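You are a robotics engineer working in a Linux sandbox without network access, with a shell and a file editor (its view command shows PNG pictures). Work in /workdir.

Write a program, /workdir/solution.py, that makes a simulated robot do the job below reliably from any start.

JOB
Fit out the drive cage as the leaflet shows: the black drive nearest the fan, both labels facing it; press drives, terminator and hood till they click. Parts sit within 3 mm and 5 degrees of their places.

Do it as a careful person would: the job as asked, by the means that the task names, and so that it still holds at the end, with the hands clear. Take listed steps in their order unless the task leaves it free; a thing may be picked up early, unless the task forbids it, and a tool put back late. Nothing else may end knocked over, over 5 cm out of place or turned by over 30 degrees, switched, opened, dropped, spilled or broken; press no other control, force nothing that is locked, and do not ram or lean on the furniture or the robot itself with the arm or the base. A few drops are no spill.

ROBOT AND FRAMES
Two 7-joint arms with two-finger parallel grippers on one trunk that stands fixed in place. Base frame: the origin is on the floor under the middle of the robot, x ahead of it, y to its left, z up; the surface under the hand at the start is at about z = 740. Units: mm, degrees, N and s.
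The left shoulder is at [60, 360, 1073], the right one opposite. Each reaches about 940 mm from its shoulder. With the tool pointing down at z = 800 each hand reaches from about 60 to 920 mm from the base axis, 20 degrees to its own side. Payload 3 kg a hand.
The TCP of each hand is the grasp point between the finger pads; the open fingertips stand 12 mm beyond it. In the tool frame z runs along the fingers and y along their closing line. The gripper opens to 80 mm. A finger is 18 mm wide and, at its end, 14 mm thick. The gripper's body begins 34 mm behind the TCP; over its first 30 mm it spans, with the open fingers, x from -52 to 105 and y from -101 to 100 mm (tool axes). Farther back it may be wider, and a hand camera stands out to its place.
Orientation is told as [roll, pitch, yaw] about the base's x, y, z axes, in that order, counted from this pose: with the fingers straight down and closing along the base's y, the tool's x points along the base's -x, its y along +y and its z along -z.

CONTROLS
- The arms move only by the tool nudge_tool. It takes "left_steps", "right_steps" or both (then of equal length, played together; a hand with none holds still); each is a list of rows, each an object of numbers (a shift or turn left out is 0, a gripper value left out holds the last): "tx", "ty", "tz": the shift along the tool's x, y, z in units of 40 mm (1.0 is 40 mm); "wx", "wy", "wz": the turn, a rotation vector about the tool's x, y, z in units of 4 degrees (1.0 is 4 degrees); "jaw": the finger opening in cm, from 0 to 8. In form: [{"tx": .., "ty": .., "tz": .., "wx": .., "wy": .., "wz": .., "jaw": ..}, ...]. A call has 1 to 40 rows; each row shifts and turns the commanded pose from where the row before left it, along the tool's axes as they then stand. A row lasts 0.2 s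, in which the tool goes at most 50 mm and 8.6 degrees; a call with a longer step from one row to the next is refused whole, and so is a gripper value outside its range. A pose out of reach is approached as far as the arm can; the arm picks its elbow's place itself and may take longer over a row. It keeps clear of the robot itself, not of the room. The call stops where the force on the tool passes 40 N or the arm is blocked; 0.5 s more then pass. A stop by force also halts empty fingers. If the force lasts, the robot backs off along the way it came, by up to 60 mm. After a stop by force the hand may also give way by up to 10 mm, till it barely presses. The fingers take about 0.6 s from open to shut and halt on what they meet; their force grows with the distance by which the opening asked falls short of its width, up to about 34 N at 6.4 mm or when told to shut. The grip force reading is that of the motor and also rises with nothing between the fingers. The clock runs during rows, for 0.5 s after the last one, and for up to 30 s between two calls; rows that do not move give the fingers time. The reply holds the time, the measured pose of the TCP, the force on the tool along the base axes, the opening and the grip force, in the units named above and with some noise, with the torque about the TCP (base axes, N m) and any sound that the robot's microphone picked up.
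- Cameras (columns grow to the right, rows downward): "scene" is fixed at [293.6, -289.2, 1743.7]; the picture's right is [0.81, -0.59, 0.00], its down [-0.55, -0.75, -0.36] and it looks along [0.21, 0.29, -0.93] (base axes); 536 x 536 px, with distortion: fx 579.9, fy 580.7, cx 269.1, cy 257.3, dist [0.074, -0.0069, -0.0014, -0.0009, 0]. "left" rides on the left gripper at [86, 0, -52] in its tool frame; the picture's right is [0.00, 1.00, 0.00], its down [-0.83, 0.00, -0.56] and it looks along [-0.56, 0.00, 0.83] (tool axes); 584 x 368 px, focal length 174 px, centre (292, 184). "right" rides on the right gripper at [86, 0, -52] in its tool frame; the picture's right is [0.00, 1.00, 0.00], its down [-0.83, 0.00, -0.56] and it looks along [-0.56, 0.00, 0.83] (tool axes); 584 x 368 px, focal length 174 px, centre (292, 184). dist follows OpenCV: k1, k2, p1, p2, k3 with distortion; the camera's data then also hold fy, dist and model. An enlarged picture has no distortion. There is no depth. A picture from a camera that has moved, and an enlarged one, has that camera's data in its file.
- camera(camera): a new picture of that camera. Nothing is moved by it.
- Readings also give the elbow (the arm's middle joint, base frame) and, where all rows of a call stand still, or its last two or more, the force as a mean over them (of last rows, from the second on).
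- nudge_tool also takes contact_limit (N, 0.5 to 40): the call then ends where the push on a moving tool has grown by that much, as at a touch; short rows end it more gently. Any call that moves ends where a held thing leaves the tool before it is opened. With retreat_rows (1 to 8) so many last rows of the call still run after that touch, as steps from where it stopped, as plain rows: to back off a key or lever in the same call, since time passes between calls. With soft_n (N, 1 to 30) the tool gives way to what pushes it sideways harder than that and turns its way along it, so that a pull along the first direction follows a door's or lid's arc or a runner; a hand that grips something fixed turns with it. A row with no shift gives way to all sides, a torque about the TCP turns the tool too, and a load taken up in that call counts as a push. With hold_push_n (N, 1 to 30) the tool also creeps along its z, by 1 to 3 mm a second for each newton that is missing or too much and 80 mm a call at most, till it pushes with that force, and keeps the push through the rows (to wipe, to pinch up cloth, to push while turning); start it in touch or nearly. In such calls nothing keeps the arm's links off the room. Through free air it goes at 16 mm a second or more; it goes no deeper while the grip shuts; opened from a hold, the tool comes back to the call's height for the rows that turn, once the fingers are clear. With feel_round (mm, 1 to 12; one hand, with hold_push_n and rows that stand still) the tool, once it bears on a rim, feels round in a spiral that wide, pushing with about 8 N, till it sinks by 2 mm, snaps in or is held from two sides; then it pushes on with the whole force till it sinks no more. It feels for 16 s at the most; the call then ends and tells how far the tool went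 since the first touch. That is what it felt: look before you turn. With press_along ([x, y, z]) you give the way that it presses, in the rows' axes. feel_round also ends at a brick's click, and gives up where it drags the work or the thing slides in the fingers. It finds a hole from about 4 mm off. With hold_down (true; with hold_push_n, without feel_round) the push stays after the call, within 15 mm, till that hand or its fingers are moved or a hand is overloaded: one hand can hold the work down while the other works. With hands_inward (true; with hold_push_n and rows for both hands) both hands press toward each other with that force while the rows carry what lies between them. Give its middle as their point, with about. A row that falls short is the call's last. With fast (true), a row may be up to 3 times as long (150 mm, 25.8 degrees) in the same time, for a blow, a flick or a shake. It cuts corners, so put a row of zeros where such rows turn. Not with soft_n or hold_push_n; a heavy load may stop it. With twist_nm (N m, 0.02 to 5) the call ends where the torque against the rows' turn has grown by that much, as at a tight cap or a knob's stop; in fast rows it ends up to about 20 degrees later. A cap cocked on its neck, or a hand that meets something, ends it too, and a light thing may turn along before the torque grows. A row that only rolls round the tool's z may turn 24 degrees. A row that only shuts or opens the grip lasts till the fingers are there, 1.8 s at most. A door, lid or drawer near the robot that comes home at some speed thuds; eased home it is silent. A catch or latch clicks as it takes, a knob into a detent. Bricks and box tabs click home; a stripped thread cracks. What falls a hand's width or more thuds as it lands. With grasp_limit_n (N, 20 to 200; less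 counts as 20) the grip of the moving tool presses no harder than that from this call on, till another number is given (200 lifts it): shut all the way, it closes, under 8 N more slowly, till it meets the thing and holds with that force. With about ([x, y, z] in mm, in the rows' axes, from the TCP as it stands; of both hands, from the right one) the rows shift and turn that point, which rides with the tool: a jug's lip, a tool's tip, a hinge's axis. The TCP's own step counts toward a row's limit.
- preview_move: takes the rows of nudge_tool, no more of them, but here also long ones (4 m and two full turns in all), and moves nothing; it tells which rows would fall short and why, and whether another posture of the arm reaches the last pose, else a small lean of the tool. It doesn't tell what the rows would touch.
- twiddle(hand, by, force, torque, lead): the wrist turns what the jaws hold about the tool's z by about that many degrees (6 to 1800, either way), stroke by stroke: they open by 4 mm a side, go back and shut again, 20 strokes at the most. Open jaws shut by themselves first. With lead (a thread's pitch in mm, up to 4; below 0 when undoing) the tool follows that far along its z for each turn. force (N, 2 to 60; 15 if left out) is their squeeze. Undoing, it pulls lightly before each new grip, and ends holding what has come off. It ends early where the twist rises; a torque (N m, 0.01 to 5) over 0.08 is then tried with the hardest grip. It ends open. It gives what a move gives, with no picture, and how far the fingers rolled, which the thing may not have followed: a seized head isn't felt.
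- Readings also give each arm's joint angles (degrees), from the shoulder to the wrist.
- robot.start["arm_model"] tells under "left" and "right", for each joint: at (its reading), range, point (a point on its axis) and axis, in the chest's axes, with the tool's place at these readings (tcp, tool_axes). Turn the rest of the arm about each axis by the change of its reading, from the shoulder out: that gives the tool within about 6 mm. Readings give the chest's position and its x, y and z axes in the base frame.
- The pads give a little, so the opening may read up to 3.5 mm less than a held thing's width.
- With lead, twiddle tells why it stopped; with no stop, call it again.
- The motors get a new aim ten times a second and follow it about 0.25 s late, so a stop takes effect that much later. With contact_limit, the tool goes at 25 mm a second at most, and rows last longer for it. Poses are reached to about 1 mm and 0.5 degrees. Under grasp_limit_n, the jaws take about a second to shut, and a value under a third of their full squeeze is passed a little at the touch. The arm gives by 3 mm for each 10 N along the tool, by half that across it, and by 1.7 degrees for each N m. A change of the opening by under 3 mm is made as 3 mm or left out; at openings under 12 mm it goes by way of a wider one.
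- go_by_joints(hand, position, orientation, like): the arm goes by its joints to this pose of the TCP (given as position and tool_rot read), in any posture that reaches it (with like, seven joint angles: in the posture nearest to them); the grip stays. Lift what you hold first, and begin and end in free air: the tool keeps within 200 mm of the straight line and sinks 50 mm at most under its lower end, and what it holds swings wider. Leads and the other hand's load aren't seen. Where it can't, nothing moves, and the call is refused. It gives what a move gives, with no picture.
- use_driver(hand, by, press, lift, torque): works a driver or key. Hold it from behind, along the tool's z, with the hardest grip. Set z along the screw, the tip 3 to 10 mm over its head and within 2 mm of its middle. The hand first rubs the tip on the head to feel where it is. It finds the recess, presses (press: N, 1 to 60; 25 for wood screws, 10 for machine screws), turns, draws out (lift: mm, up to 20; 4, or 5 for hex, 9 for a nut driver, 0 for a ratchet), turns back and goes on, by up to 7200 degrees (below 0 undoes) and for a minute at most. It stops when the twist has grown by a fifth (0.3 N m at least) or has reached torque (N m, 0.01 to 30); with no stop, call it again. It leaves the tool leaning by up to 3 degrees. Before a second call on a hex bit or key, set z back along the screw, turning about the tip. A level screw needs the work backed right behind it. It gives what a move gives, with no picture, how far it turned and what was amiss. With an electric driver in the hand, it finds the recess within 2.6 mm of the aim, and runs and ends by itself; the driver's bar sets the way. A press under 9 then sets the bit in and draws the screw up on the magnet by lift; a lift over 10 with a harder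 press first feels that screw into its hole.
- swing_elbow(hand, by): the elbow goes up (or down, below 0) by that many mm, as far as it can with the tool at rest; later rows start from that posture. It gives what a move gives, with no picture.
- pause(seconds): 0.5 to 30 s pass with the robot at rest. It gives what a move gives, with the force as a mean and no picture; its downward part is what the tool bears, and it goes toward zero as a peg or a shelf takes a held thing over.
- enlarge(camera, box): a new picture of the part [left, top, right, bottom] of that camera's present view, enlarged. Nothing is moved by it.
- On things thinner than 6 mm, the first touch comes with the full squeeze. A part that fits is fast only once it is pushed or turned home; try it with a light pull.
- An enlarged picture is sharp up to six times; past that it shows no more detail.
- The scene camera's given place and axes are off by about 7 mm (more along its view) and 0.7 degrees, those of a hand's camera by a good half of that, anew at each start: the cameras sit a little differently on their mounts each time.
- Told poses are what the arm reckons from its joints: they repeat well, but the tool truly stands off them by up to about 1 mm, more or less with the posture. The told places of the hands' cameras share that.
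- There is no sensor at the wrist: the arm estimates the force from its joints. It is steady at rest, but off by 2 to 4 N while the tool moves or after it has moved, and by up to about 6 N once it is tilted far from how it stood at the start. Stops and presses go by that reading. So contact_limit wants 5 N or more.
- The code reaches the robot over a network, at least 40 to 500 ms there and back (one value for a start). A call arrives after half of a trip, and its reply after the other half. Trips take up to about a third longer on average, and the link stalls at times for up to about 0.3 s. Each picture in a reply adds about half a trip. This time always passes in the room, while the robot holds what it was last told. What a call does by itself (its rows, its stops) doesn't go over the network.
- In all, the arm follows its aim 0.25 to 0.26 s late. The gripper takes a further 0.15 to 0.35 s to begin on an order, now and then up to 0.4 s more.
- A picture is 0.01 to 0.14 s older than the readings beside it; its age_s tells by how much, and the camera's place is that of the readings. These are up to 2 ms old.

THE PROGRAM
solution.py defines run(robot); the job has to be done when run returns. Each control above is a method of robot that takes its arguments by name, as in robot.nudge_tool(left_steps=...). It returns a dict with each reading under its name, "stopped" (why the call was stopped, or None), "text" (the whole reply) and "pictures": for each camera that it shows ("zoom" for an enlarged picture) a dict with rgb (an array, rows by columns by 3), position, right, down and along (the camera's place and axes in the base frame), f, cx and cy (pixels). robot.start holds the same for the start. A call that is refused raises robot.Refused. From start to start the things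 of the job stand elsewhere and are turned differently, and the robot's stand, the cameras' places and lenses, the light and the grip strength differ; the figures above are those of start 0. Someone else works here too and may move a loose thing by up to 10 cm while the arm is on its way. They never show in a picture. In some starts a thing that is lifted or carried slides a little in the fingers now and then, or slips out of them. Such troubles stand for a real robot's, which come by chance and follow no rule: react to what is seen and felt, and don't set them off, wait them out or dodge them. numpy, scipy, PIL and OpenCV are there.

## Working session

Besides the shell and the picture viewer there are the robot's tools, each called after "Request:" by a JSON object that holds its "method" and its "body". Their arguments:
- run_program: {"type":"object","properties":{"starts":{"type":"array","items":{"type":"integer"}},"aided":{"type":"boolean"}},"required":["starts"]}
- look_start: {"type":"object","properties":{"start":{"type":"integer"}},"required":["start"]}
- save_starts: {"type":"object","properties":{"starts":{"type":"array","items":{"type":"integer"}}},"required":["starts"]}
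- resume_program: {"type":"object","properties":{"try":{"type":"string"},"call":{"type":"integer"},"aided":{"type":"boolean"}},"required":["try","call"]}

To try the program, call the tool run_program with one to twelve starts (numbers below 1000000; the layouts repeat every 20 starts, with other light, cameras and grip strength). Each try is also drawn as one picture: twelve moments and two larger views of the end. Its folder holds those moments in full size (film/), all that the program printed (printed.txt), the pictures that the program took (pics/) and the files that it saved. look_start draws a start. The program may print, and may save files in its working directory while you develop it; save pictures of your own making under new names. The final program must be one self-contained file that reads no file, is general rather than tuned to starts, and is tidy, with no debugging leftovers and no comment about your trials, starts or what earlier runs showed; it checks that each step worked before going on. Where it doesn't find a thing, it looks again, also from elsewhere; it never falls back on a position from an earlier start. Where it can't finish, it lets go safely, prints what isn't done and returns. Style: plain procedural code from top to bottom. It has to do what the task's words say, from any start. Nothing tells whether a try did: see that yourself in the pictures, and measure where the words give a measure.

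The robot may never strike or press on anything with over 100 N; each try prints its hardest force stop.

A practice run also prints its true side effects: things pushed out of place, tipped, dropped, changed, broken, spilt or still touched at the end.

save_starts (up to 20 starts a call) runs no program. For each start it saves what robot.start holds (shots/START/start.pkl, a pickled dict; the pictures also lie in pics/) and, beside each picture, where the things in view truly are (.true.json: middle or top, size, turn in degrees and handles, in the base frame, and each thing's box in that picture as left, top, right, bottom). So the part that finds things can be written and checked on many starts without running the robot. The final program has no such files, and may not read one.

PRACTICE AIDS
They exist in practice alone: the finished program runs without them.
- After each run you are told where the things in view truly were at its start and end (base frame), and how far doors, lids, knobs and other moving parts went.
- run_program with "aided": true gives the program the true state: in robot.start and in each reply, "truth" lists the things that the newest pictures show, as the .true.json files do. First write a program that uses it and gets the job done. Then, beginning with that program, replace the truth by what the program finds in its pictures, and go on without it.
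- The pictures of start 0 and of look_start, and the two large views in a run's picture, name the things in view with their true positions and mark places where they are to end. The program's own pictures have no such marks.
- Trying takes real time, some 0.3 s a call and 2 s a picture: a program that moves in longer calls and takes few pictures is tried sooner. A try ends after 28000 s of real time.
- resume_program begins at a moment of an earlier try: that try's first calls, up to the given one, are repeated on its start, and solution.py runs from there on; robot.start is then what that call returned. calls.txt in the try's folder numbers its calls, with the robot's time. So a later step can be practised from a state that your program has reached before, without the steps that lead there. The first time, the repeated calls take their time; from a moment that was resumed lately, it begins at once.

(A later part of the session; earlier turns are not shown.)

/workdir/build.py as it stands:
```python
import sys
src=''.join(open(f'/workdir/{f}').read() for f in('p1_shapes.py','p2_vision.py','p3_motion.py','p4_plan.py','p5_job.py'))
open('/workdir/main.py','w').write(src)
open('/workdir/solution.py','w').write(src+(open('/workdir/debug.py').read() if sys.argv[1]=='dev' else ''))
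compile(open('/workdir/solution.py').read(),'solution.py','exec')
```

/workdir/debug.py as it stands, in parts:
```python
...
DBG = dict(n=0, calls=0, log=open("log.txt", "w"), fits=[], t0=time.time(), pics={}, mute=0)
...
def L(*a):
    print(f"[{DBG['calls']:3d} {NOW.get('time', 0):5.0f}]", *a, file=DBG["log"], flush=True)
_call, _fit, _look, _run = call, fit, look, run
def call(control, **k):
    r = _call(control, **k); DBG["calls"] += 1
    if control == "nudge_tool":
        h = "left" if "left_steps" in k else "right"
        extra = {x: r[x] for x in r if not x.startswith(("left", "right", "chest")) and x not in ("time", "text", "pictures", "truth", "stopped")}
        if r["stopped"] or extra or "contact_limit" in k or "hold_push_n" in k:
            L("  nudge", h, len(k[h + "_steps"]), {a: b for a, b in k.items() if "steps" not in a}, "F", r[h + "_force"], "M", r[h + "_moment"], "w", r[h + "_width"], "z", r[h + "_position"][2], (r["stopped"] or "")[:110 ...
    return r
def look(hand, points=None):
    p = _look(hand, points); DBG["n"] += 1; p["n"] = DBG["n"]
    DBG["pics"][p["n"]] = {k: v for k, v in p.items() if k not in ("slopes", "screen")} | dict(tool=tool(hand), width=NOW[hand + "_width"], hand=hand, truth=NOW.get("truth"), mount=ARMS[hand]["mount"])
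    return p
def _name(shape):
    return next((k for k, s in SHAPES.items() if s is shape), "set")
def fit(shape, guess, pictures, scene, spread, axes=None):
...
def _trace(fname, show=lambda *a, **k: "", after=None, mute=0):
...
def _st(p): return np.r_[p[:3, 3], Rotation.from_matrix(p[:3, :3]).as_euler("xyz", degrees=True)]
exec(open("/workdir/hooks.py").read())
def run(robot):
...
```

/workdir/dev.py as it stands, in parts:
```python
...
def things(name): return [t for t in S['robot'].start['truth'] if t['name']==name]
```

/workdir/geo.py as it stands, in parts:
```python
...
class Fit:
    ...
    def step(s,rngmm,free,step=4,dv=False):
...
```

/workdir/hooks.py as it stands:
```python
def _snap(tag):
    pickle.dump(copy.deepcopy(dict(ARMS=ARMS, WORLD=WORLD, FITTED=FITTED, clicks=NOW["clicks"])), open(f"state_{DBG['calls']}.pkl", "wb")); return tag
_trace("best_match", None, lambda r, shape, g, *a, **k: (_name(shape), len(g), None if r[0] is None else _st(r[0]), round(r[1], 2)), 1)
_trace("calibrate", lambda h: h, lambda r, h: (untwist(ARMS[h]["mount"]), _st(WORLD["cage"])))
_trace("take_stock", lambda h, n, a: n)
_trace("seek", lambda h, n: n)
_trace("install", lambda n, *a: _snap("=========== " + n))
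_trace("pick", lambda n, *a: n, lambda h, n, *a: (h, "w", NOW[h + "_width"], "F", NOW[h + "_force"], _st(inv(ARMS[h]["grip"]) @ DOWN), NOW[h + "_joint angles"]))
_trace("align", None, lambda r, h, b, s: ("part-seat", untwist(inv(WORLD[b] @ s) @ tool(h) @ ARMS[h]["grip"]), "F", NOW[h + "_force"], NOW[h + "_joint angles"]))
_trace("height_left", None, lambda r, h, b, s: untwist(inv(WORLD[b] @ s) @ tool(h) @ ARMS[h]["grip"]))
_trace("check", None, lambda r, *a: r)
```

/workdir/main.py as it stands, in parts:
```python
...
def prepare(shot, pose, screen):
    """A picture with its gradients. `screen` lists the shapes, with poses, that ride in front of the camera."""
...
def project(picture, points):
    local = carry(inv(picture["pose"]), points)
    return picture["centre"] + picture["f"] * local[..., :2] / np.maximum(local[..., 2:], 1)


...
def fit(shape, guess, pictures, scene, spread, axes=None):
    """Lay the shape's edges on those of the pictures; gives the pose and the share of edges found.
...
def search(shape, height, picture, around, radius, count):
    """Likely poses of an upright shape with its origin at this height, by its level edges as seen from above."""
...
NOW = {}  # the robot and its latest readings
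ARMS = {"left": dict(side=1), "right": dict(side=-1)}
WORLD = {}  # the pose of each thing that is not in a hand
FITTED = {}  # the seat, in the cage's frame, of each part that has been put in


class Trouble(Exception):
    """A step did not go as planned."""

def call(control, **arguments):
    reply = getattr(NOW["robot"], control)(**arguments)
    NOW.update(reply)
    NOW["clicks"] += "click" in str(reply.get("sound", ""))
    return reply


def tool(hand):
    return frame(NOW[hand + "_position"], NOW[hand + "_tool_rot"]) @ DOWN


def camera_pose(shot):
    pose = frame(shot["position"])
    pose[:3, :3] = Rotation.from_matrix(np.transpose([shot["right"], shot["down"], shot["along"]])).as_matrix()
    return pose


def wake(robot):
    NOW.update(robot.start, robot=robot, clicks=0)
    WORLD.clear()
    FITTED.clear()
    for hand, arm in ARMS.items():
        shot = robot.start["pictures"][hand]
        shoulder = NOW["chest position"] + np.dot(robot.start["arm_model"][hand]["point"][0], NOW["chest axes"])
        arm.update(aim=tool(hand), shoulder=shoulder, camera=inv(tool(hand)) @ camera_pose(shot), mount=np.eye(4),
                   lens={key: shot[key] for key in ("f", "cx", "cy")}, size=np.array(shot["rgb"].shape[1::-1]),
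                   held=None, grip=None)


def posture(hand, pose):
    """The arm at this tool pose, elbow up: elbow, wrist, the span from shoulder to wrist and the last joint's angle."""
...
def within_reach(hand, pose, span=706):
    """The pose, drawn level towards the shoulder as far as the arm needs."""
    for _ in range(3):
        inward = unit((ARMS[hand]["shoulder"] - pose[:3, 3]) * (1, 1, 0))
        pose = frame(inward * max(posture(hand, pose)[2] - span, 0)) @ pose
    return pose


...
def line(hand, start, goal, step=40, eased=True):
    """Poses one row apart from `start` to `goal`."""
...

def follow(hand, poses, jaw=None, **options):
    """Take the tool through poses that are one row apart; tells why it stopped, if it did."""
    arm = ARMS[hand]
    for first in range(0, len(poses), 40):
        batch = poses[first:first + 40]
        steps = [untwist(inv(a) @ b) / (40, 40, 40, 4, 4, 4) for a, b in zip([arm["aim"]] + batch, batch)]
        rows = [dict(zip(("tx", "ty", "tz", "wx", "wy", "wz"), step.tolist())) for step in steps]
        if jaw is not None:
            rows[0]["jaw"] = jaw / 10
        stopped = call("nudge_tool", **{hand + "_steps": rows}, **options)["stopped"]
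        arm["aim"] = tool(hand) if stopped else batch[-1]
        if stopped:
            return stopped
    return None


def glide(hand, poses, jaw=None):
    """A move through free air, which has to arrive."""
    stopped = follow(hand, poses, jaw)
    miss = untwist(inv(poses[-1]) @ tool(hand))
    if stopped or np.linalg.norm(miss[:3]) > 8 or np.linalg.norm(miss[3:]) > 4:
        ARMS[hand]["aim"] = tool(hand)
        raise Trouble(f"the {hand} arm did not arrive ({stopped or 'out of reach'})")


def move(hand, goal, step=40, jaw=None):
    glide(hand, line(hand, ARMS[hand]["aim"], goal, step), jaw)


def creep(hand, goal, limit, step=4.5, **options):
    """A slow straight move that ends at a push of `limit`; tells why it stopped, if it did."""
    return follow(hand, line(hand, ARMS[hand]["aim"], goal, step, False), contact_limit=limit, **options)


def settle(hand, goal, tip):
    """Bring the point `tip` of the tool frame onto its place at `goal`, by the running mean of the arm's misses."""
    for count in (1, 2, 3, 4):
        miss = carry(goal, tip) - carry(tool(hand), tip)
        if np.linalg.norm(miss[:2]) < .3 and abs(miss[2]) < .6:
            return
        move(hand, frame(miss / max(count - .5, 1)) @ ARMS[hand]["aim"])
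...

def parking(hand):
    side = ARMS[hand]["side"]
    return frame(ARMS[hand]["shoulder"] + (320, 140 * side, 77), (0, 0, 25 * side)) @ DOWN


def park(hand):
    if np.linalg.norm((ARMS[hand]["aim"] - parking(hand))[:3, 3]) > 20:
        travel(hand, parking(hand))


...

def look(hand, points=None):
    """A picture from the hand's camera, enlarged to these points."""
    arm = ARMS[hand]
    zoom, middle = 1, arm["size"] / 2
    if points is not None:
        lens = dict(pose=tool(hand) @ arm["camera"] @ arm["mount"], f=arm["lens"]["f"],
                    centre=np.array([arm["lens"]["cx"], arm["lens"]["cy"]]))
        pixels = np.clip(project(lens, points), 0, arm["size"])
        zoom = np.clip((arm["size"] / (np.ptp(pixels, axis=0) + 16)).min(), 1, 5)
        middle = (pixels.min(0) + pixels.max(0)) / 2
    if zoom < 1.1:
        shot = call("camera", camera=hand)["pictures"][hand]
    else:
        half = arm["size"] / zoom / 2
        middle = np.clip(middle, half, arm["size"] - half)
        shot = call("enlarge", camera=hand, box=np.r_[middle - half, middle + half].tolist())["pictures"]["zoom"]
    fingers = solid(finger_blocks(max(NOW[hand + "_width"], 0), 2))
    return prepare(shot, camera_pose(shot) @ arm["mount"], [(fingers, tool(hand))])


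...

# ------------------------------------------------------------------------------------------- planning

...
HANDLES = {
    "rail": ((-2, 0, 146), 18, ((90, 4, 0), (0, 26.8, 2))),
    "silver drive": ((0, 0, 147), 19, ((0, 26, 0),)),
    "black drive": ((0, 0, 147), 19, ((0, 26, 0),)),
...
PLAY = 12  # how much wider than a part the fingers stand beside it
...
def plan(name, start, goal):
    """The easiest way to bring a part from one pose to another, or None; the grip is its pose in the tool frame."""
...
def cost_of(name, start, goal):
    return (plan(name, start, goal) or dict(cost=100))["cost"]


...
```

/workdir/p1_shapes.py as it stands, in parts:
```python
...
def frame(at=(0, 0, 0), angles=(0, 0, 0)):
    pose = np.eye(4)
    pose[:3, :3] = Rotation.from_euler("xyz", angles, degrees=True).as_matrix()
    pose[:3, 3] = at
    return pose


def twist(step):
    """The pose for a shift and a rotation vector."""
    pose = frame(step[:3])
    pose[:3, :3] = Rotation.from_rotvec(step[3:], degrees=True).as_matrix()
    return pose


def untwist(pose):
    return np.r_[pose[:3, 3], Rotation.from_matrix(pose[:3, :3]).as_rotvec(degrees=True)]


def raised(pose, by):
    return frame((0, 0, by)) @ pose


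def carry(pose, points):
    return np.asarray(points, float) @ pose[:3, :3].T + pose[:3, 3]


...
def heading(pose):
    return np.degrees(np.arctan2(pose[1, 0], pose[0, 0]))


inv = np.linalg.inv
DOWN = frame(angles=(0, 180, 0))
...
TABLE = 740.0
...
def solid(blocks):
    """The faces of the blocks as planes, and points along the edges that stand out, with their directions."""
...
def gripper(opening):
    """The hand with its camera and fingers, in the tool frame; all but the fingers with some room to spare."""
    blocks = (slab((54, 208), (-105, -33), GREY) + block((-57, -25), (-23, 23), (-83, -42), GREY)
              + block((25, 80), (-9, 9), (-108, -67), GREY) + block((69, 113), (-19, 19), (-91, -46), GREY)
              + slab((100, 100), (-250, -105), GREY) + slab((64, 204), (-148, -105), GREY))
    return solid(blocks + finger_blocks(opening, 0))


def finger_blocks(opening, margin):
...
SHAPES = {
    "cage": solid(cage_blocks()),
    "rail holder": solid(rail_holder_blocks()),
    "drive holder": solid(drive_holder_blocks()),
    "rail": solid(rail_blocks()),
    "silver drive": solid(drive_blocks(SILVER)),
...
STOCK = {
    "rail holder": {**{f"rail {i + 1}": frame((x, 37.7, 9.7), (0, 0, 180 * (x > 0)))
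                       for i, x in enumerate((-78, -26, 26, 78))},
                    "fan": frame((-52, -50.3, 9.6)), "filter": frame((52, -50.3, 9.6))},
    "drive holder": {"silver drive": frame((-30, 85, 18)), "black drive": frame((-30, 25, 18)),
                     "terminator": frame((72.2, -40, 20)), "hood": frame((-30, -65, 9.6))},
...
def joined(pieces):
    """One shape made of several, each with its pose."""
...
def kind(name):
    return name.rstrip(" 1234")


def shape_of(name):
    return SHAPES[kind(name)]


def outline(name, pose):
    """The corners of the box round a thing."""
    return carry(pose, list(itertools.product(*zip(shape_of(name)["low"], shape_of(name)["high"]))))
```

View /workdir/v/m.png

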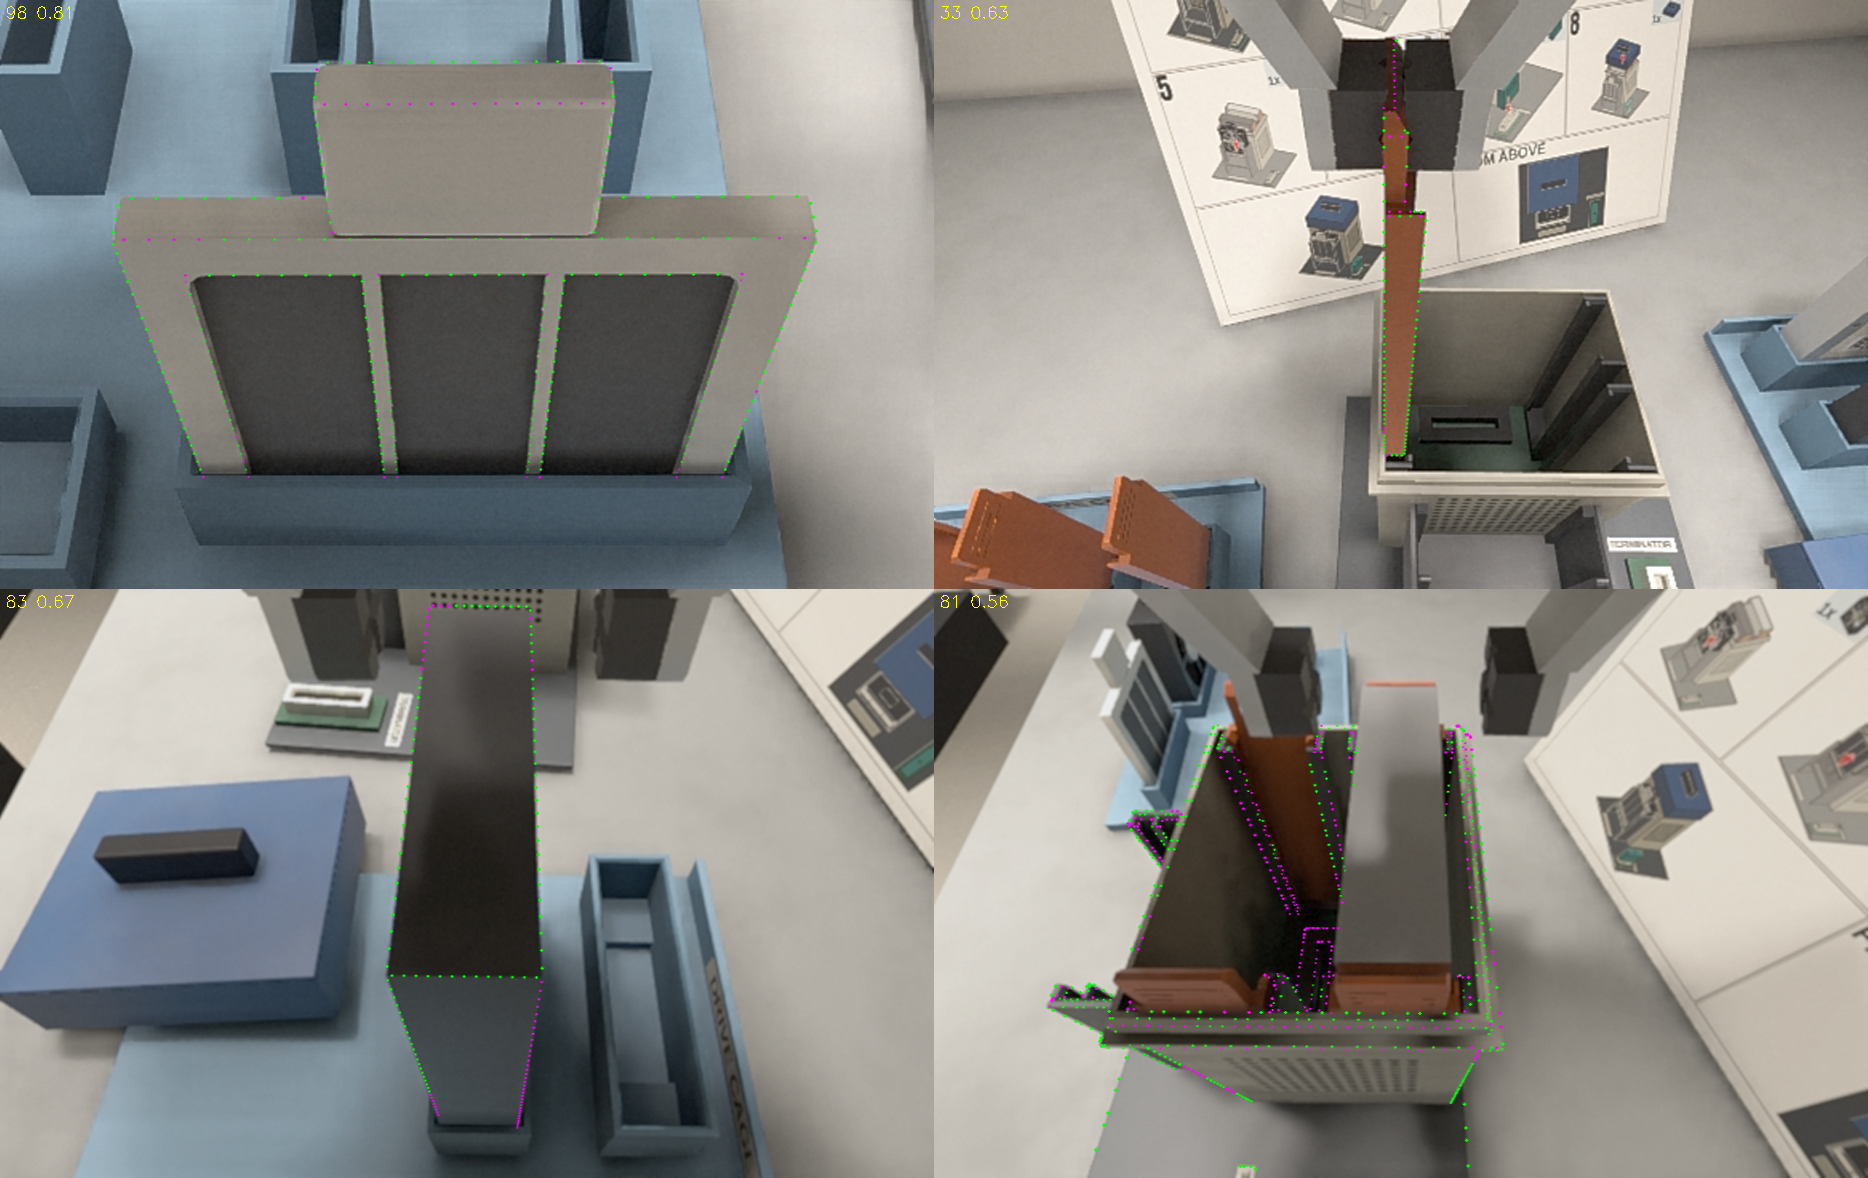

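```bash
cd /workdir && python3 - <<'E'
import re
s=open('mont.py').read()
print(s)
s=open('p3_motion.py').read()
s=s.replace('''WORLD = {}  # the pose of each thing that is not in a hand
FITTED = {}  # the seat, in the cage's frame, of each part that has been put in
''','''WORLD = {}  # the pose of each thing that is not in a hand
BASE = {}  # for each part, the holder or cage that it stands on
''')
s=s.replace('''    reply = getattr(NOW["robot"], control)(**arguments)
    NOW.update(reply)
    NOW["clicks"] += "click" in str(reply.get("sound", ""))
    return reply
''','''    try:
        reply = getattr(NOW["robot"], control)(**arguments)
    except NOW["robot"].Refused as refusal:
        raise Trouble(f"{control} was refused: {refusal}") from refusal
    NOW.update(reply)
    NOW["clicks"] += any(sound in str(reply.get("heard")) for sound in ("snap", "click"))
    return reply
''')
s=s.replace("    FITTED.clear()\n","    BASE.clear()\n")
a=s.index('def follow(');b=s.index('def parking(')
s=s[:a]+'''def follow(hand, poses, jaw=None, **options):
    """Take the tool through poses that are one row apart; tells why it stopped, if it did."""
    arm = ARMS[hand]
    for first in range(0, len(poses), 40):
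        batch = poses[first:first + 40]
        steps = [untwist(inv(a) @ b) / (40, 40, 40, 4, 4, 4) for a, b in zip([arm["aim"]] + batch, batch)]
        rows = [dict(zip(("tx", "ty", "tz", "wx", "wy", "wz"), step.tolist())) for step in steps]
        if jaw is not None:
            rows[0]["jaw"] = min(jaw / 10, 8)
        stopped = call("nudge_tool", **{hand + "_steps": rows}, **options)["stopped"]
        arm["aim"] = tool(hand) if stopped else batch[-1]
        if arm["held"] and NOW[hand + "_width"] < arm["width"] - 2:
            name, arm["held"] = arm["held"], None
            WORLD[name] = standing(tool(hand) @ arm["grip"])
            raise Trouble(f"the {name} slipped out of the fingers")
        if stopped:
            return stopped
    return None


def glide(hand, poses, jaw=None):
    """A move through free air, which has to arrive."""
    stopped = follow(hand, poses, jaw)
    miss = untwist(inv(poses[-1]) @ tool(hand))
    if np.linalg.norm(miss[:3]) > 2.5 or np.linalg.norm(miss[3:]) > 1.5:
        ARMS[hand]["aim"] = tool(hand)
    if stopped or np.linalg.norm(miss[:3]) > 8 or np.linalg.norm(miss[3:]) > 4:
        raise Trouble(f"the {hand} arm did not arrive ({stopped or 'out of reach'})")


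def move(hand, goal, step=40, jaw=None):
    glide(hand, line(hand, ARMS[hand]["aim"], goal, step), jaw)


def creep(hand, by, limit, step=4.5):
    """A slow move straight up or down that ends at a push of `limit`; tells whether it ended so."""
    start = ARMS[hand]["aim"]
    stopped = follow(hand, line(hand, start, raised(start, by), step, False), contact_limit=limit)
    if "row's line" in str(stopped):
        ARMS[hand]["aim"] = raised(start, tool(hand)[2, 3] - start[2, 3])
    return bool(stopped)


def descend(hand, goal):
    """Level to above the goal, then down to it; nothing may be in the way."""
    drop = max(ARMS[hand]["aim"][2, 3] - goal[2, 3], 0)
    move(hand, raised(goal, drop), 15)
    if drop > 0 and creep(hand, -drop, 8):
        move(hand, raised(ARMS[hand]["aim"], 8))
        raise Trouble(f"the {hand} hand met something on its way down")


def settle(hand, goal, tip):
    """Bring the point `tip` of the tool frame onto its place at `goal`, by the running mean of the arm's misses."""
    for count in (1, 2, 3):
        miss = carry(goal, tip) - carry(tool(hand), tip)
        if np.linalg.norm(miss[:2]) < .4 and abs(miss[2]) < 1:
            return
        move(hand, frame(miss / max(count - .5, 1)) @ ARMS[hand]["aim"])


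def jaws(hand, opening):
    follow(hand, [ARMS[hand]["aim"]], opening)
    follow(hand, [ARMS[hand]["aim"]] * 2)
    return NOW[hand + "_width"]


def aloft(pose, load=None):
    """The pose, raised so that the hand and its load (name and grip) pass over all things."""
    points = gripper(80)["points"] if load is None else np.r_[gripper(80)["points"], outline(*load)]
    top = max([outline(name, place)[:, 2].max() for name, place in WORLD.items()] + [TABLE + 165])
    return raised(pose, max(top + 22 - carry(pose, points)[:, 2].min(), 0))


def load_of(hand):
    return (ARMS[hand]["held"], ARMS[hand]["grip"]) if ARMS[hand]["held"] else None


def travel(hand, goal, jaw=None):
    """Up and across to above the goal, with the other arm out of the way. Only empty fingers take the opening."""
    start, load = ARMS[hand]["aim"], load_of(hand)
    if not np.allclose(goal, parking(hand)):
        park("left" if hand == "right" else "right")
    up = within_reach(hand, aloft(start, load))
    rise = line(hand, start, up) if not np.allclose(start, up, atol=.5) else []
    across = []
    for pose in line(hand, up, aloft(goal, load), 36):
        across += line(hand, ([start] + rise + across)[-1], within_reach(hand, aloft(pose, load)), 48, False)
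    if jaw is None or load:
        glide(hand, rise + across)
    else:
        if rise:
            glide(hand, rise)
        glide(hand, across, jaw)


'''+s[b:]
open('p3_motion.py','w').write(s)

s=open('p1_shapes.py').read()
s=s.replace('''def outline(name, pose):''','''def standing(pose, height=TABLE):
    """The pose, set upright at this height."""
    return frame((*pose[:2, 3], height), (0, 0, heading(pose)))


def outline(name, pose):''')
open('p1_shapes.py','w').write(s)
E
cat > /tmp/new_p4a.py <<'E'


# -------------------------------------------------------------------------------------------- looking

SURE = .5  # the share of its edges that has to show for a thing to count as seen


def look(hand, points=None):
    """A picture from the hand's camera, enlarged to these points."""
    arm = ARMS[hand]
    zoom, middle = 1, arm["size"] / 2
    if points is not None:
        lens = dict(pose=tool(hand) @ arm["camera"] @ arm["mount"], f=arm["lens"]["f"],
                    centre=np.array([arm["lens"]["cx"], arm["lens"]["cy"]]))
        pixels = np.clip(project(lens, points), 0, arm["size"])
        zoom = np.clip((arm["size"] / (np.ptp(pixels, axis=0) + 16)).min(), 1, 5)
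        middle = (pixels.min(0) + pixels.max(0)) / 2
    if zoom < 1.1:
        shot = call("camera", camera=hand)["pictures"][hand]
    else:
        half = arm["size"] / zoom / 2
        middle = np.clip(middle, half, arm["size"] - half)
        shot = call("enlarge", camera=hand, box=np.r_[middle - half, middle + half].tolist())["pictures"]["zoom"]
    fingers = solid(finger_blocks(max(NOW[hand + "_width"], 0), 2))
    return prepare(shot, camera_pose(shot) @ arm["mount"], [(fingers, tool(hand))])


def scene_without(*names):
    """The shapes and poses of all other things, those in the hands too."""
    held = {arm["held"]: tool(hand) @ arm["grip"] for hand, arm in ARMS.items() if arm["held"]}
    return [(shape_of(name), pose) for name, pose in {**WORLD, **held}.items() if name not in names]


def riders(base):
    return [name for name in WORLD if BASE.get(name) == base]


def shift_base(base, pose):
    """Note a new pose of the cage or a holder; the parts on it go along."""
    for name in riders(base):
        WORLD[name] = pose @ inv(WORLD[base]) @ WORLD[name]
    WORLD[base] = pose


def viewpoint(hand, target, span, yaw=0, pitch=0):
    """A tool pose above all things with the target `span` from the camera, clear of the fingers in the picture."""
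    x, y, _ = target - ARMS[hand]["shoulder"]
    pose = frame(angles=(0, pitch, np.degrees(np.arctan2(y, x)) + yaw)) @ DOWN
    pose = frame(target - carry(pose, ARMS[hand]["camera"][:3, 3] + span * np.array([-.35, 0, .94]))) @ pose
    return within_reach(hand, aloft(pose, load_of(hand)), 690)


def best_match(shape, guesses, picture, scene, spread):
    fits = [fit(shape, guess, [picture], scene, spread) for guess in guesses]
    return max(fits, key=lambda result: result[1], default=(None, 0))


def refine(name, guess, picture, likely, possible, axes=None):
    """Fit a thing within the likely doubt, or within a wider one if that explains the picture clearly better."""
    near, far = (fit(shape_of(name), guess, [picture], scene_without(name), doubt, axes) for doubt in (likely, possible))
    return far if far[1] > near[1] + .06 else near


def discover(hand, base, around, load):
    """Find the cage or a holder, with this load of parts, round a spot, from one standpoint after another."""
    shape = joined([(SHAPES[base], np.eye(4))] + [(shape_of(name), place) for name, place in load.items()])
    scene = scene_without(*WORLD)
    for shift, yaw in (((0, 0), 0), ((-40, 120), -25), ((-40, -120), 25), ((80, 0), 0)):
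        spot = np.r_[np.add(around[:2], shift), TABLE]
        travel(hand, viewpoint(hand, spot, 480, yaw), 80)
        scene, picture = scene_without(*WORLD), look(hand)
        pose, share = best_match(shape, search(shape, TABLE, picture, spot, 280, 6), picture, scene, (5, 5, 5, .6, .6, 2))
        if share > SURE - .1:
            pose, share = fit(shape, pose, [look(hand, carry(pose, shape["points"]))], scene, (3, 3, 3, .6, .6, 1))
            if share > SURE:
                return standing(pose)
    raise Trouble(f"the {base} was not found")


def base_stands(hand, base, picture):
    """Whether the cage or holder is where it was; if not, it is searched for."""
    pose, share = fit(SHAPES[base], standing(WORLD[base]), [picture], scene_without(base), (2.5, 2.5, .4, .15, .15, 1))
    if share < SURE - .05:
        load = {name: inv(WORLD[base]) @ WORLD[name] for name in riders(base)}
        pose = discover(hand, base, WORLD[base][:3, 3], load)
    shift_base(base, pose)
    return share >= SURE - .05


def part_stands(hand, name):
    """Whether a part is about where it was; if not, it is searched for."""
    before = WORLD[name]
    picture = look(hand, outline(name, before))
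    seen, share = refine(name, before, picture, (2, 2, .05, .05, .05, 2), (4, 4, 2, 3, 3, 3))
    if share < SURE:
        seek(hand, name)
        return False
    WORLD[name] = seen
    return gap_between(name, before, seen) < 8


def gap_between(name, first, second):
    return np.linalg.norm(outline(name, first) - outline(name, second), axis=1).max()


def calibrate(hand):
    """Find how the camera sits on the hand: seen from several sides, the cage has to stay in one place."""
    cage, views = WORLD["cage"], []
    for yaw, pitch in ((0, 15), (-55, 0), (-35, -30), (0, 0), (35, -30), (55, 0)):
        travel(hand, viewpoint(hand, carry(cage, (10, -20, 90)), 270, yaw, pitch))
        picture = look(hand, carry(cage, SHAPES["cage"]["points"]))
        seen, share = fit(SHAPES["cage"], cage, [picture], scene_without("cage"), (6, 6, 6, 1.5, 1.5, 1.5))
        if share > SURE:
            views.append((picture, seen))
    if len(views) < 4:
        raise Trouble("the cage did not show from enough sides")
    marks = SHAPES["cage"]["points"][::150]

    def misses(x):
        place = cage @ twist(x[6:])
        pixels = [project(picture, carry(seen, marks))
                  - project(dict(picture, pose=picture["pose"] @ twist(x[:6])), carry(place, marks))
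                  for picture, seen in views]
        return np.r_[np.ravel(pixels) / 1.5, x[:6] / (4, 4, 6, .6, .6, .6), x[8:11] / (.1, .03, .03)]

    result = least_squares(misses, np.zeros(12), loss="soft_l1")
    NOW["residual"] = np.sqrt((result.fun[:-9].reshape(len(views), -1) ** 2).mean(1))
    ARMS[hand]["mount"] = ARMS[hand]["mount"] @ twist(result.x[:6])
    WORLD["cage"] = standing(cage @ twist(result.x[6:]))


def take_stock(hand, holder, around):
    """Find a holder and its parts."""
    stock = STOCK[holder]
    WORLD[holder] = discover(hand, holder, around, {name: place for name, place in stock.items() if name != "hood"})
    for name, place in stock.items():
        WORLD[name], BASE[name] = WORLD[holder] @ place, holder
    travel(hand, viewpoint(hand, carry(WORLD[holder], (0, 0, 70)), 340))
    picture = look(hand, np.concatenate([outline(name, WORLD[name]) for name in (holder, *stock)]))
    for name in stock:
        seen, share = fit(shape_of(name), WORLD[name], [picture], scene_without(name), (2, 2, .05, .05, .05, 2))
        if share < SURE + .05:
            seek(hand, name)
        else:
            WORLD[name] = seen


def seek(hand, name):
    """Search for a part round the place where it should be, from one side after another."""
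    shape, last = shape_of(name), WORLD[name]
    for yaw, span in ((0, 400), (-45, 420), (45, 420), (0, 520)):
        travel(hand, viewpoint(hand, last[:3, 3], span, yaw), 80)
        picture = look(hand, last[:3, 3] + np.array(list(itertools.product((-170, 170), (-170, 170), (0, 60)))))
        guesses = [last] + search(shape, TABLE + 6 - shape["low"][2], picture, last[:3, 3], 180, 10)
        pose, share = best_match(shape, guesses, picture, scene_without(name), (4, 4, 4, 3, 3, 3))
        if share > SURE - .05:
            pose, share = fit(shape, pose, [look(hand, outline(name, pose))], scene_without(name), (3, 3, 3, 3, 3, 3))
            if share > SURE + .05:
                WORLD[name] = pose
                return
    raise Trouble(f"the {name} was not found")


E
python3 - <<'E'
s=open('/workdir/p4_plan.py').read()
t=s[s.index('# ------------------------------------------------------------------------------------------- planning'):]
t=t.replace('((-2, 0, 146), 18,','((-2, 0, 146), 17,').replace('((0, 0, 147), 19,','((0, 0, 147), 18,')
open('/workdir/p4_plan.py','w').write(open('/tmp/new_p4a.py').read()+t)
E
cat > /workdir/p5_job.py <<'E'


# ------------------------------------------------------------------------------------------------ job

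RAIL_SEATS = [frame((x, y, 20), (0, 0, 180 * (x > 0))) for x in (-51.1, 51.1) for y in (-25, 25)]
SEATS = {"silver drive": frame((0, 25, 20)), "black drive": frame((0, -25, 20)), "fan": frame((0, -67.45, 44.7)),
         "filter": frame((0, -86.8, 44.7)), "terminator": frame((108.2, -87, 21.5)), "hood": frame((0, 0, 136.8))}
RISE = {"rail": 125, "silver drive": 146, "black drive": 146, "fan": 101, "filter": 101, "terminator": 9, "hood": 31}
CLICKS = ("silver drive", "black drive", "terminator", "hood")
RELAYS = {"fan": [frame((55, y, 9.6)) for y in (-13, -75)],
          "terminator": [frame((x, -50.3, 31.4), (0, 0, yaw)) for x in (52, 66) for yaw in (90, -90)]}


def approach(name, base, seat):
    """Bring open fingers to just above a part, in a way that suits its next seat."""
    for _ in range(6):
        way = plan(name, WORLD[name], WORLD[base] @ seat)
        if way is None:
            raise Trouble(f"no arm can bring the {name} to its place")
        hand, home = way["hand"], BASE[name]
        travel(hand, raised(WORLD[name] @ inv(way["grip"]), 45), way["width"] + PLAY)
        if not base_stands(hand, home, look(hand, outline(home, WORLD[home]))):
            continue
        if tool(hand)[2, 3] > (WORLD[name] @ inv(way["grip"]))[2, 3] + 65:
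            if not part_stands(hand, name):
                continue
            descend(hand, raised(WORLD[name] @ inv(way["grip"]), 45))
        if part_stands(hand, name):
            return way
    raise Trouble(f"the {name} does not stay in one place")


def pick(name, base, seat):
    """Take a part and lift it a little; gives the hand."""
    way = approach(name, base, seat)
    hand, grasp = way["hand"], WORLD[name] @ inv(way["grip"])
    move(hand, raised(grasp, 26))
    settle(hand, raised(grasp, 26), (0, 0, 0))
    if creep(hand, -26, 8):
        raise Trouble(f"the fingers met something beside the {name}")
    offset = untwist(inv(tool(hand)) @ grasp) * (1, 0, 1, 0, 1, 0)
    width = jaws(hand, 0)
    if not max(way["width"] - 4, 2) < width < way["width"] + 2:
        jaws(hand, way["width"] + PLAY)
        raise Trouble(f"the fingers missed the {name}")
    grip = twist(offset) @ way["grip"]
    ARMS[hand].update(held=name, grip=grip, taken=grip, width=width, origin=inv(WORLD[BASE[name]]) @ WORLD.pop(name))
    if creep(hand, 45, 15):
        creep(hand, grasp[2, 3] - tool(hand)[2, 3], 15)
        release(hand, BASE[name])
        raise Trouble(f"the {name} does not come free")
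    return hand


def measure(hand, base, seat):
    """Find the held part and the thing that is to take it in one picture; tells whether that thing has stayed."""
    arm = ARMS[hand]
    name, part = arm["held"], tool(hand) @ arm["taken"]
    mouth = outline(name, WORLD[base] @ seat)
    picture = look(hand, np.r_[outline(name, part), mouth + (25, 25, 0), mouth - (25, 25, 0)])
    seen, share = refine(name, part, picture, (.8, 1.2, .5, .3, .5, .5), (3, 1.2, 5, .3, 4, .5), tool(hand))
    if share < SURE - .05:
        raise Trouble(f"the {name} does not show in the hand")
    arm["grip"] = inv(tool(hand)) @ seen
    return base_stands(hand, base, picture)


def align(hand, base, seat):
    """Bring the held part to just above the mouth of its seat."""
    arm = ARMS[hand]
    name, over = arm["held"], raised(seat, RISE[kind(arm["held"])] + 6)
    for _ in range(6):
        if not measure(hand, base, seat):
            travel(hand, WORLD[base] @ over @ inv(arm["grip"]))
            continue
        goal = WORLD[base] @ over @ inv(arm["grip"])
        if posture(hand, goal)[2] > 712:
            raise Trouble(f"the {name}'s place is out of reach")
        miss = gap_between(name, goal @ arm["grip"], tool(hand) @ arm["grip"])
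        if tool(hand)[2, 3] > goal[2, 3] + 4:
            descend(hand, goal)
        elif miss > 1.2:
            move(hand, goal)
        if miss < 2.5:
            settle(hand, goal, arm["grip"][:3, 3])
            return
    raise Trouble(f"the {name} could not be lined up")


def height_left(hand, base, seat):
    return (tool(hand) @ ARMS[hand]["grip"] - WORLD[base] @ seat)[2, 3]


def insert(hand, base, seat):
    """Lower the held part into its seat, trying again a little aside where it catches."""
    arm = ARMS[hand]
    name = arm["held"]
    travel(hand, WORLD[base] @ seat @ inv(arm["grip"]))
    for offset in ((0, 0), (0, 0), (1, 0), (-1, 0), (0, 1), (0, -1)):
        align(hand, base, seat @ frame((*offset, 0)))
        top = arm["aim"]
        touched = creep(hand, -height_left(hand, base, seat) - 7, 7)
        if touched and height_left(hand, base, seat) < (7 if name in CLICKS else 3.5):
            return
        creep(hand, top[2, 3] - arm["aim"][2, 3], 20)
    raise Trouble(f"the {name} catches on its way in")


def press(hand, clicks):
    """Press the held part home, harder and harder, until a click is heard."""
    for force in (14, 21, 27, 31):
        if NOW["clicks"] == clicks:
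            creep(hand, -18, force, 1)
    if NOW["clicks"] == clicks:
        raise Trouble(f"the {ARMS[hand]['held']} did not click")


def release(hand, base):
    arm = ARMS[hand]
    name, arm["held"] = arm["held"], None
    WORLD[name], BASE[name] = tool(hand) @ arm["grip"], base
    jaws(hand, arm["width"] + PLAY)
    move(hand, raised(arm["aim"], 45), 10)


def check(hand, name, seat):
    """See that a part that has been let go sits in its place."""
    WORLD[name] = WORLD["cage"] @ seat
    top = outline(name, WORLD[name])[1::2]
    picture = look(hand, np.r_[top + (30, 30, 10), top - (30, 30, 40)])
    base_stands(hand, "cage", picture)
    seen, share = refine(name, WORLD[name], picture, (.5, .5, .7, .2, .2, .7), (1.5, 1.5, 5, 1, 1, 2))
    return untwist(inv(WORLD[name]) @ seen), share


def put_back():
    """Return whatever a hand holds to where it was taken from."""
    for hand, arm in ARMS.items():
        if arm["held"]:
            base = BASE[arm["held"]]
            insert(hand, base, arm["origin"])
            release(hand, base)


def install(name, seat):
    if name == "hood":
        seat = min((seat, seat @ frame(angles=(0, 0, 180))), key=lambda s: cost_of(name, WORLD[name], WORLD["cage"] @ s))
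    if name in RELAYS and plan(name, WORLD[name], WORLD["cage"] @ seat) is None:
        spot = min(RELAYS[name], key=lambda spot: cost_of(name, WORLD[name], WORLD["rail holder"] @ spot)
                   + cost_of(name, WORLD["rail holder"] @ spot, WORLD["cage"] @ seat))
        hand = pick(name, "rail holder", spot)
        insert(hand, "rail holder", spot)
        release(hand, "rail holder")
    hand = pick(name, "cage", seat)
    clicks = NOW["clicks"]
    insert(hand, "cage", seat)
    if name in CLICKS:
        press(hand, clicks)
    release(hand, "cage")
    check(hand, name, seat)


def survey(hand, holder):
    """Find the cage, calibrate the hand's camera on it, and find the holder on that side."""
    WORLD["cage"] = discover(hand, "cage", (650, 0), {})
    calibrate(hand)
    take_stock(hand, holder, WORLD["cage"][:2, 3] + (-20, 280 * ARMS[hand]["side"]))


def persist(step, *arguments):
    """Do a step; after a trouble, start it afresh with empty hands."""
    for _ in range(3):
        try:
            return step(*arguments)
        except Trouble as trouble:
            print(f"{trouble}; trying again")
        put_back()
    return step(*arguments)


def run(robot):
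    wake(robot)
    for hand, arm in ARMS.items():
        move(hand, raised(arm["aim"], max(parking(hand)[2, 3] - arm["aim"][2, 3], 0)))
    persist(survey, "right", "drive holder")
    persist(survey, "left", "rail holder")
    rails = [f"rail {i}" for i in (1, 2, 3, 4)]
    costs = np.array([[cost_of(name, WORLD[name], WORLD["cage"] @ seat) for seat in RAIL_SEATS] for name in rails])
    steps = [(rails[i], RAIL_SEATS[j]) for i, j in zip(*linear_sum_assignment((costs + 1) ** 2))]
    for name, seat in steps + list(SEATS.items()):
        persist(install, name, seat)
    for hand in ARMS:
        park(hand)
E
cd /workdir && python3 - <<'E'
s=open('debug.py').read()
a=s.index('def call(control');b=s.index('def look(')
s=s[:a]+'''def call(control, **k):
    try: r = _call(control, **k)
    except Trouble as e:
        DBG["calls"] += 1; L("REFUSED", e); raise
    DBG["calls"] += 1
    if control == "nudge_tool":
        h = "left" if "left_steps" in k else "right"
        extra = {x: r[x] for x in r if not x.startswith(("left", "right", "chest", "head", "stop")) and x not in ("time", "text", "pictures", "truth")}
        st = r["stopped"] or ""
        st = "TOUCH" if "as much as was asked" in st else "!!" + st[:260] if st else ""
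        if st or extra:
            L("  nudge", h, len(k[h + "_steps"]), k.get("contact_limit", ""), "F", r[h + "_force"], "w", r[h + "_width"], "z", r[h + "_position"][2], st, extra or "")
    return r
'''+s[b:]
open('debug.py','w').write(s)
open('hooks.py','w').write('''def _snap(tag):
    pickle.dump(copy.deepcopy(dict(ARMS=ARMS, WORLD=WORLD, BASE=BASE, clicks=NOW["clicks"])), open(f"state_{DBG['calls']}.pkl", "wb")); return tag
def _sag(h): return "sag", round(posture(h, tool(h))[0][2] - NOW[h + "_elbow"][2]), np.array(NOW[h + "_joint angles"]).round().astype(int).tolist()
_trace("best_match", None, lambda r, shape, g, *a, **k: (_name(shape), len(g), None if r[0] is None else _st(r[0]), round(float(r[1]), 2)), 1)
_trace("calibrate", lambda h: h, lambda r, h: (untwist(ARMS[h]["mount"]), _st(WORLD["cage"]), NOW.get("residual")))
_trace("take_stock", lambda h, n, a: n)
_trace("discover", lambda h, n, *a: n)
_trace("seek", lambda h, n: n)
_trace("put_back", lambda: "")
_trace("install", lambda n, *a: _snap("=========== " + n))
_trace("pick", None, lambda h, n, *a: (h, "w", NOW[h + "_width"], "F", NOW[h + "_force"], _st(inv(ARMS[h]["grip"]) @ DOWN), *_sag(h)))
_trace("align", None, lambda r, h, b, s: (untwist(inv(WORLD[b] @ s) @ tool(h) @ ARMS[h]["grip"]), *_sag(h)))
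_trace("insert", None, lambda r, h, b, s: untwist(inv(WORLD[b] @ s) @ tool(h) @ ARMS[h]["grip"]))
_trace("press", None, lambda r, h, *a: untwist(inv(WORLD["cage"] @ SEATS[ARMS[h]["held"]]) @ tool(h) @ ARMS[h]["grip"]))
_trace("check", None, lambda r, *a: r)
''')
E
python3 build.py dev && ls RESUME 2>/dev/null; python3 -m pyflakes main.py 2>&1 | head
```

```text
import pickle,cv2,numpy as np,sys
def mont(ims,cols,out='v/m.png',sc=1):
    ims=list(ims)
    while len(ims)%cols: ims.append(np.zeros_like(ims[0]))
    m=np.vstack([np.hstack(ims[i:i+cols]) for i in range(0,len(ims),cols)])
    if sc!=1: m=cv2.resize(m,None,fx=sc,fy=sc,interpolation=cv2.INTER_AREA if sc<1 else cv2.INTER_CUBIC)
    cv2.imwrite(out,m)
def gam(im,g=0.7): return (255*(im/255.)**g).astype(np.uint8)
if __name__=='__main__':
    L=pickle.load(open(sys.argv[1],'rb')); idx=eval(sys.argv[2]); cols=int(sys.argv[3]); sc=float(sys.argv[4]) if len(sys.argv)>4 else 1
    ims=[]
    for i in idx:
        im=gam(cv2.rotate(L[i]['rgb'][:,:,::-1].copy(),cv2.ROTATE_180)); cv2.putText(im,f"{i} {L[i].get('tag','')}",(5,18),0,0.55,(0,255,255),1); ims.append(im)
    mont(ims,cols,sc=sc)
python3.13: No module named pyflakes
```

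Request:
{"method": "run_program", "body": {"starts": [17,0], "aided": true}}

```text
start 17: the program ran to its end; ended at 610 s after 364 calls; force stops 0; side effects: none; picture: runs/010_start17/film.png
truly, at the start (base frame, mm): drive cage middle [541.0, -72.0, 812.0], turned -98.0 degrees; guide rail middle [540.0, 270.0, 823.0], turned 88.0 degrees; guide rail middle [538.0, 218.0, 823.0], turned 88.0 degrees; guide rail middle [536.0, 166.0, 823.0], turned -92.0 degrees; guide rail middle [534.0, 114.0, 823.0], turned -92.0 degrees; fan cassette middle [451.0, 247.0, 801.0], turned -92.0 degrees; dust filter middle [447.0, 143.0, 801.0], turned -92.0 degrees; silver disk drive middle [618.0, -339.0, 828.0], turned -93.0 degrees; black disk drive middle [558.0, -335.0, 828.0], turned -93.0 degrees; terminator middle [489.0, -434.0, 771.0], turned -93.0 degrees; cage hood middle [436.0, -280.0, 775.0], turned 179.0 degrees; rail holder middle [499.0, 193.0, 762.0], turned -92.0 degrees; drive holder middle [532.0, -364.0, 765.0], turned -93.0 degrees; drive cage leaflet middle [851.0, -72.0, 873.0], turned -81.0 degrees
truly, at the end (base frame, mm): drive cage middle [541.0, -72.0, 812.0], turned -98.0 degrees; guide rail middle [559.0, 2.0, 833.0], turned 82.0 degrees; guide rail middle [608.0, -5.0, 833.0], turned 82.0 degrees; guide rail middle [544.0, -100.0, 833.0], turned -98.0 degrees; guide rail middle [594.0, -107.0, 833.0], turned -98.0 degrees; fan cassette middle [509.0, -43.0, 836.0], turned -98.0 degrees; dust filter middle [490.0, -40.0, 836.0], turned -98.0 degrees; silver disk drive middle [601.0, -56.0, 830.0], turned -98.0 degrees; black disk drive middle [551.0, -49.0, 830.0], turned -98.0 degrees; terminator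 middle [474.0, -147.0, 776.0], turned -98.0 degrees; cage hood middle [576.0, -52.0, 904.0], turned -98.0 degrees
the terminator does not show in the hand; trying again
real s 611 pics 93 clicks 4

start 0: the program ran to its end; ended at 960 s after 438 calls; force stops 0; side effects: cage terminator is still touched; picture: runs/010_start0/film.png
truly, at the start (base frame, mm): drive cage middle [627.0, -92.0, 812.0], turned 69.0 degrees; guide rail middle [594.0, 268.0, 823.0], turned 91.0 degrees; guide rail middle [595.0, 216.0, 823.0], turned 91.0 degrees; guide rail middle [596.0, 164.0, 823.0], turned -89.0 degrees; guide rail middle [597.0, 112.0, 823.0], turned -89.0 degrees; fan cassette middle [507.0, 240.0, 801.0], turned -89.0 degrees; dust filter middle [509.0, 136.0, 801.0], turned -89.0 degrees; silver disk drive middle [657.0, -335.0, 828.0], turned -93.0 degrees; black disk drive middle [598.0, -331.0, 828.0], turned -93.0 degrees; terminator middle [528.0, -429.0, 771.0], turned -93.0 degrees; cage hood middle [508.0, -326.0, 777.0], turned -93.0 degrees; rail holder middle [558.0, 189.0, 762.0], turned -89.0 degrees; drive holder middle [572.0, -360.0, 765.0], turned -93.0 degrees; drive cage leaflet middle [898.0, 25.0, 873.0], turned -92.0 degrees
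truly, at the end (base frame, mm): drive cage middle [627.0, -92.0, 812.0], turned 69.0 degrees; guide rail middle [546.0, -143.0, 833.0], turned -111.0 degrees; guide rail middle [630.0, -64.0, 833.0], turned 69.0 degrees; guide rail middle [583.0, -47.0, 833.0], turned 69.0 degrees; guide rail middle [593.0, -161.0, 833.0], turned -111.0 degrees; fan cassette middle [651.0, -128.0, 836.0], turned 69.0 degrees; dust filter middle [669.0, -135.0, 836.0], turned 69.0 degrees; silver disk drive middle [565.0, -95.0, 830.0], turned 69.0 degrees; black disk drive middle [612.0, -113.0, 830.0], turned 69.0 degrees; terminator middle [709.0, -34.0, 779.0], turned 69.0 degrees; cage hood middle [508.0, -326.0, 777.0], turned -93.0 degrees; drive cage leaflet middle [898.0, 25.0, 873.0], turned -92.0 degrees; rail holder middle [558.0, 189.0, 762.0], turned -89.0 degrees; drive holder middle [572.0, -360.0, 765.0], turned -93.0 degrees
the terminator did not click; trying again
the terminator did not click; trying again
the terminator did not click; trying again
n.py", line 1090, in g
    try: r = f(*a, **k)
             ~^^^^^^^^^
  File "solution.py", line 1013, in install
    press(hand, clicks)
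    ~~~~~^^^^^^^^^^^^^^
  File "solution.py", line 1090, in g
    try: r = f(*a, **k)
             ~^^^^^^^^^
  File "solution.py", line 970, in press
    raise Trouble(f"the {ARMS[hand]['held']} did not click")
<run_path>.Trouble: the terminator did not click

real s 911 pics 112 clicks 2
```

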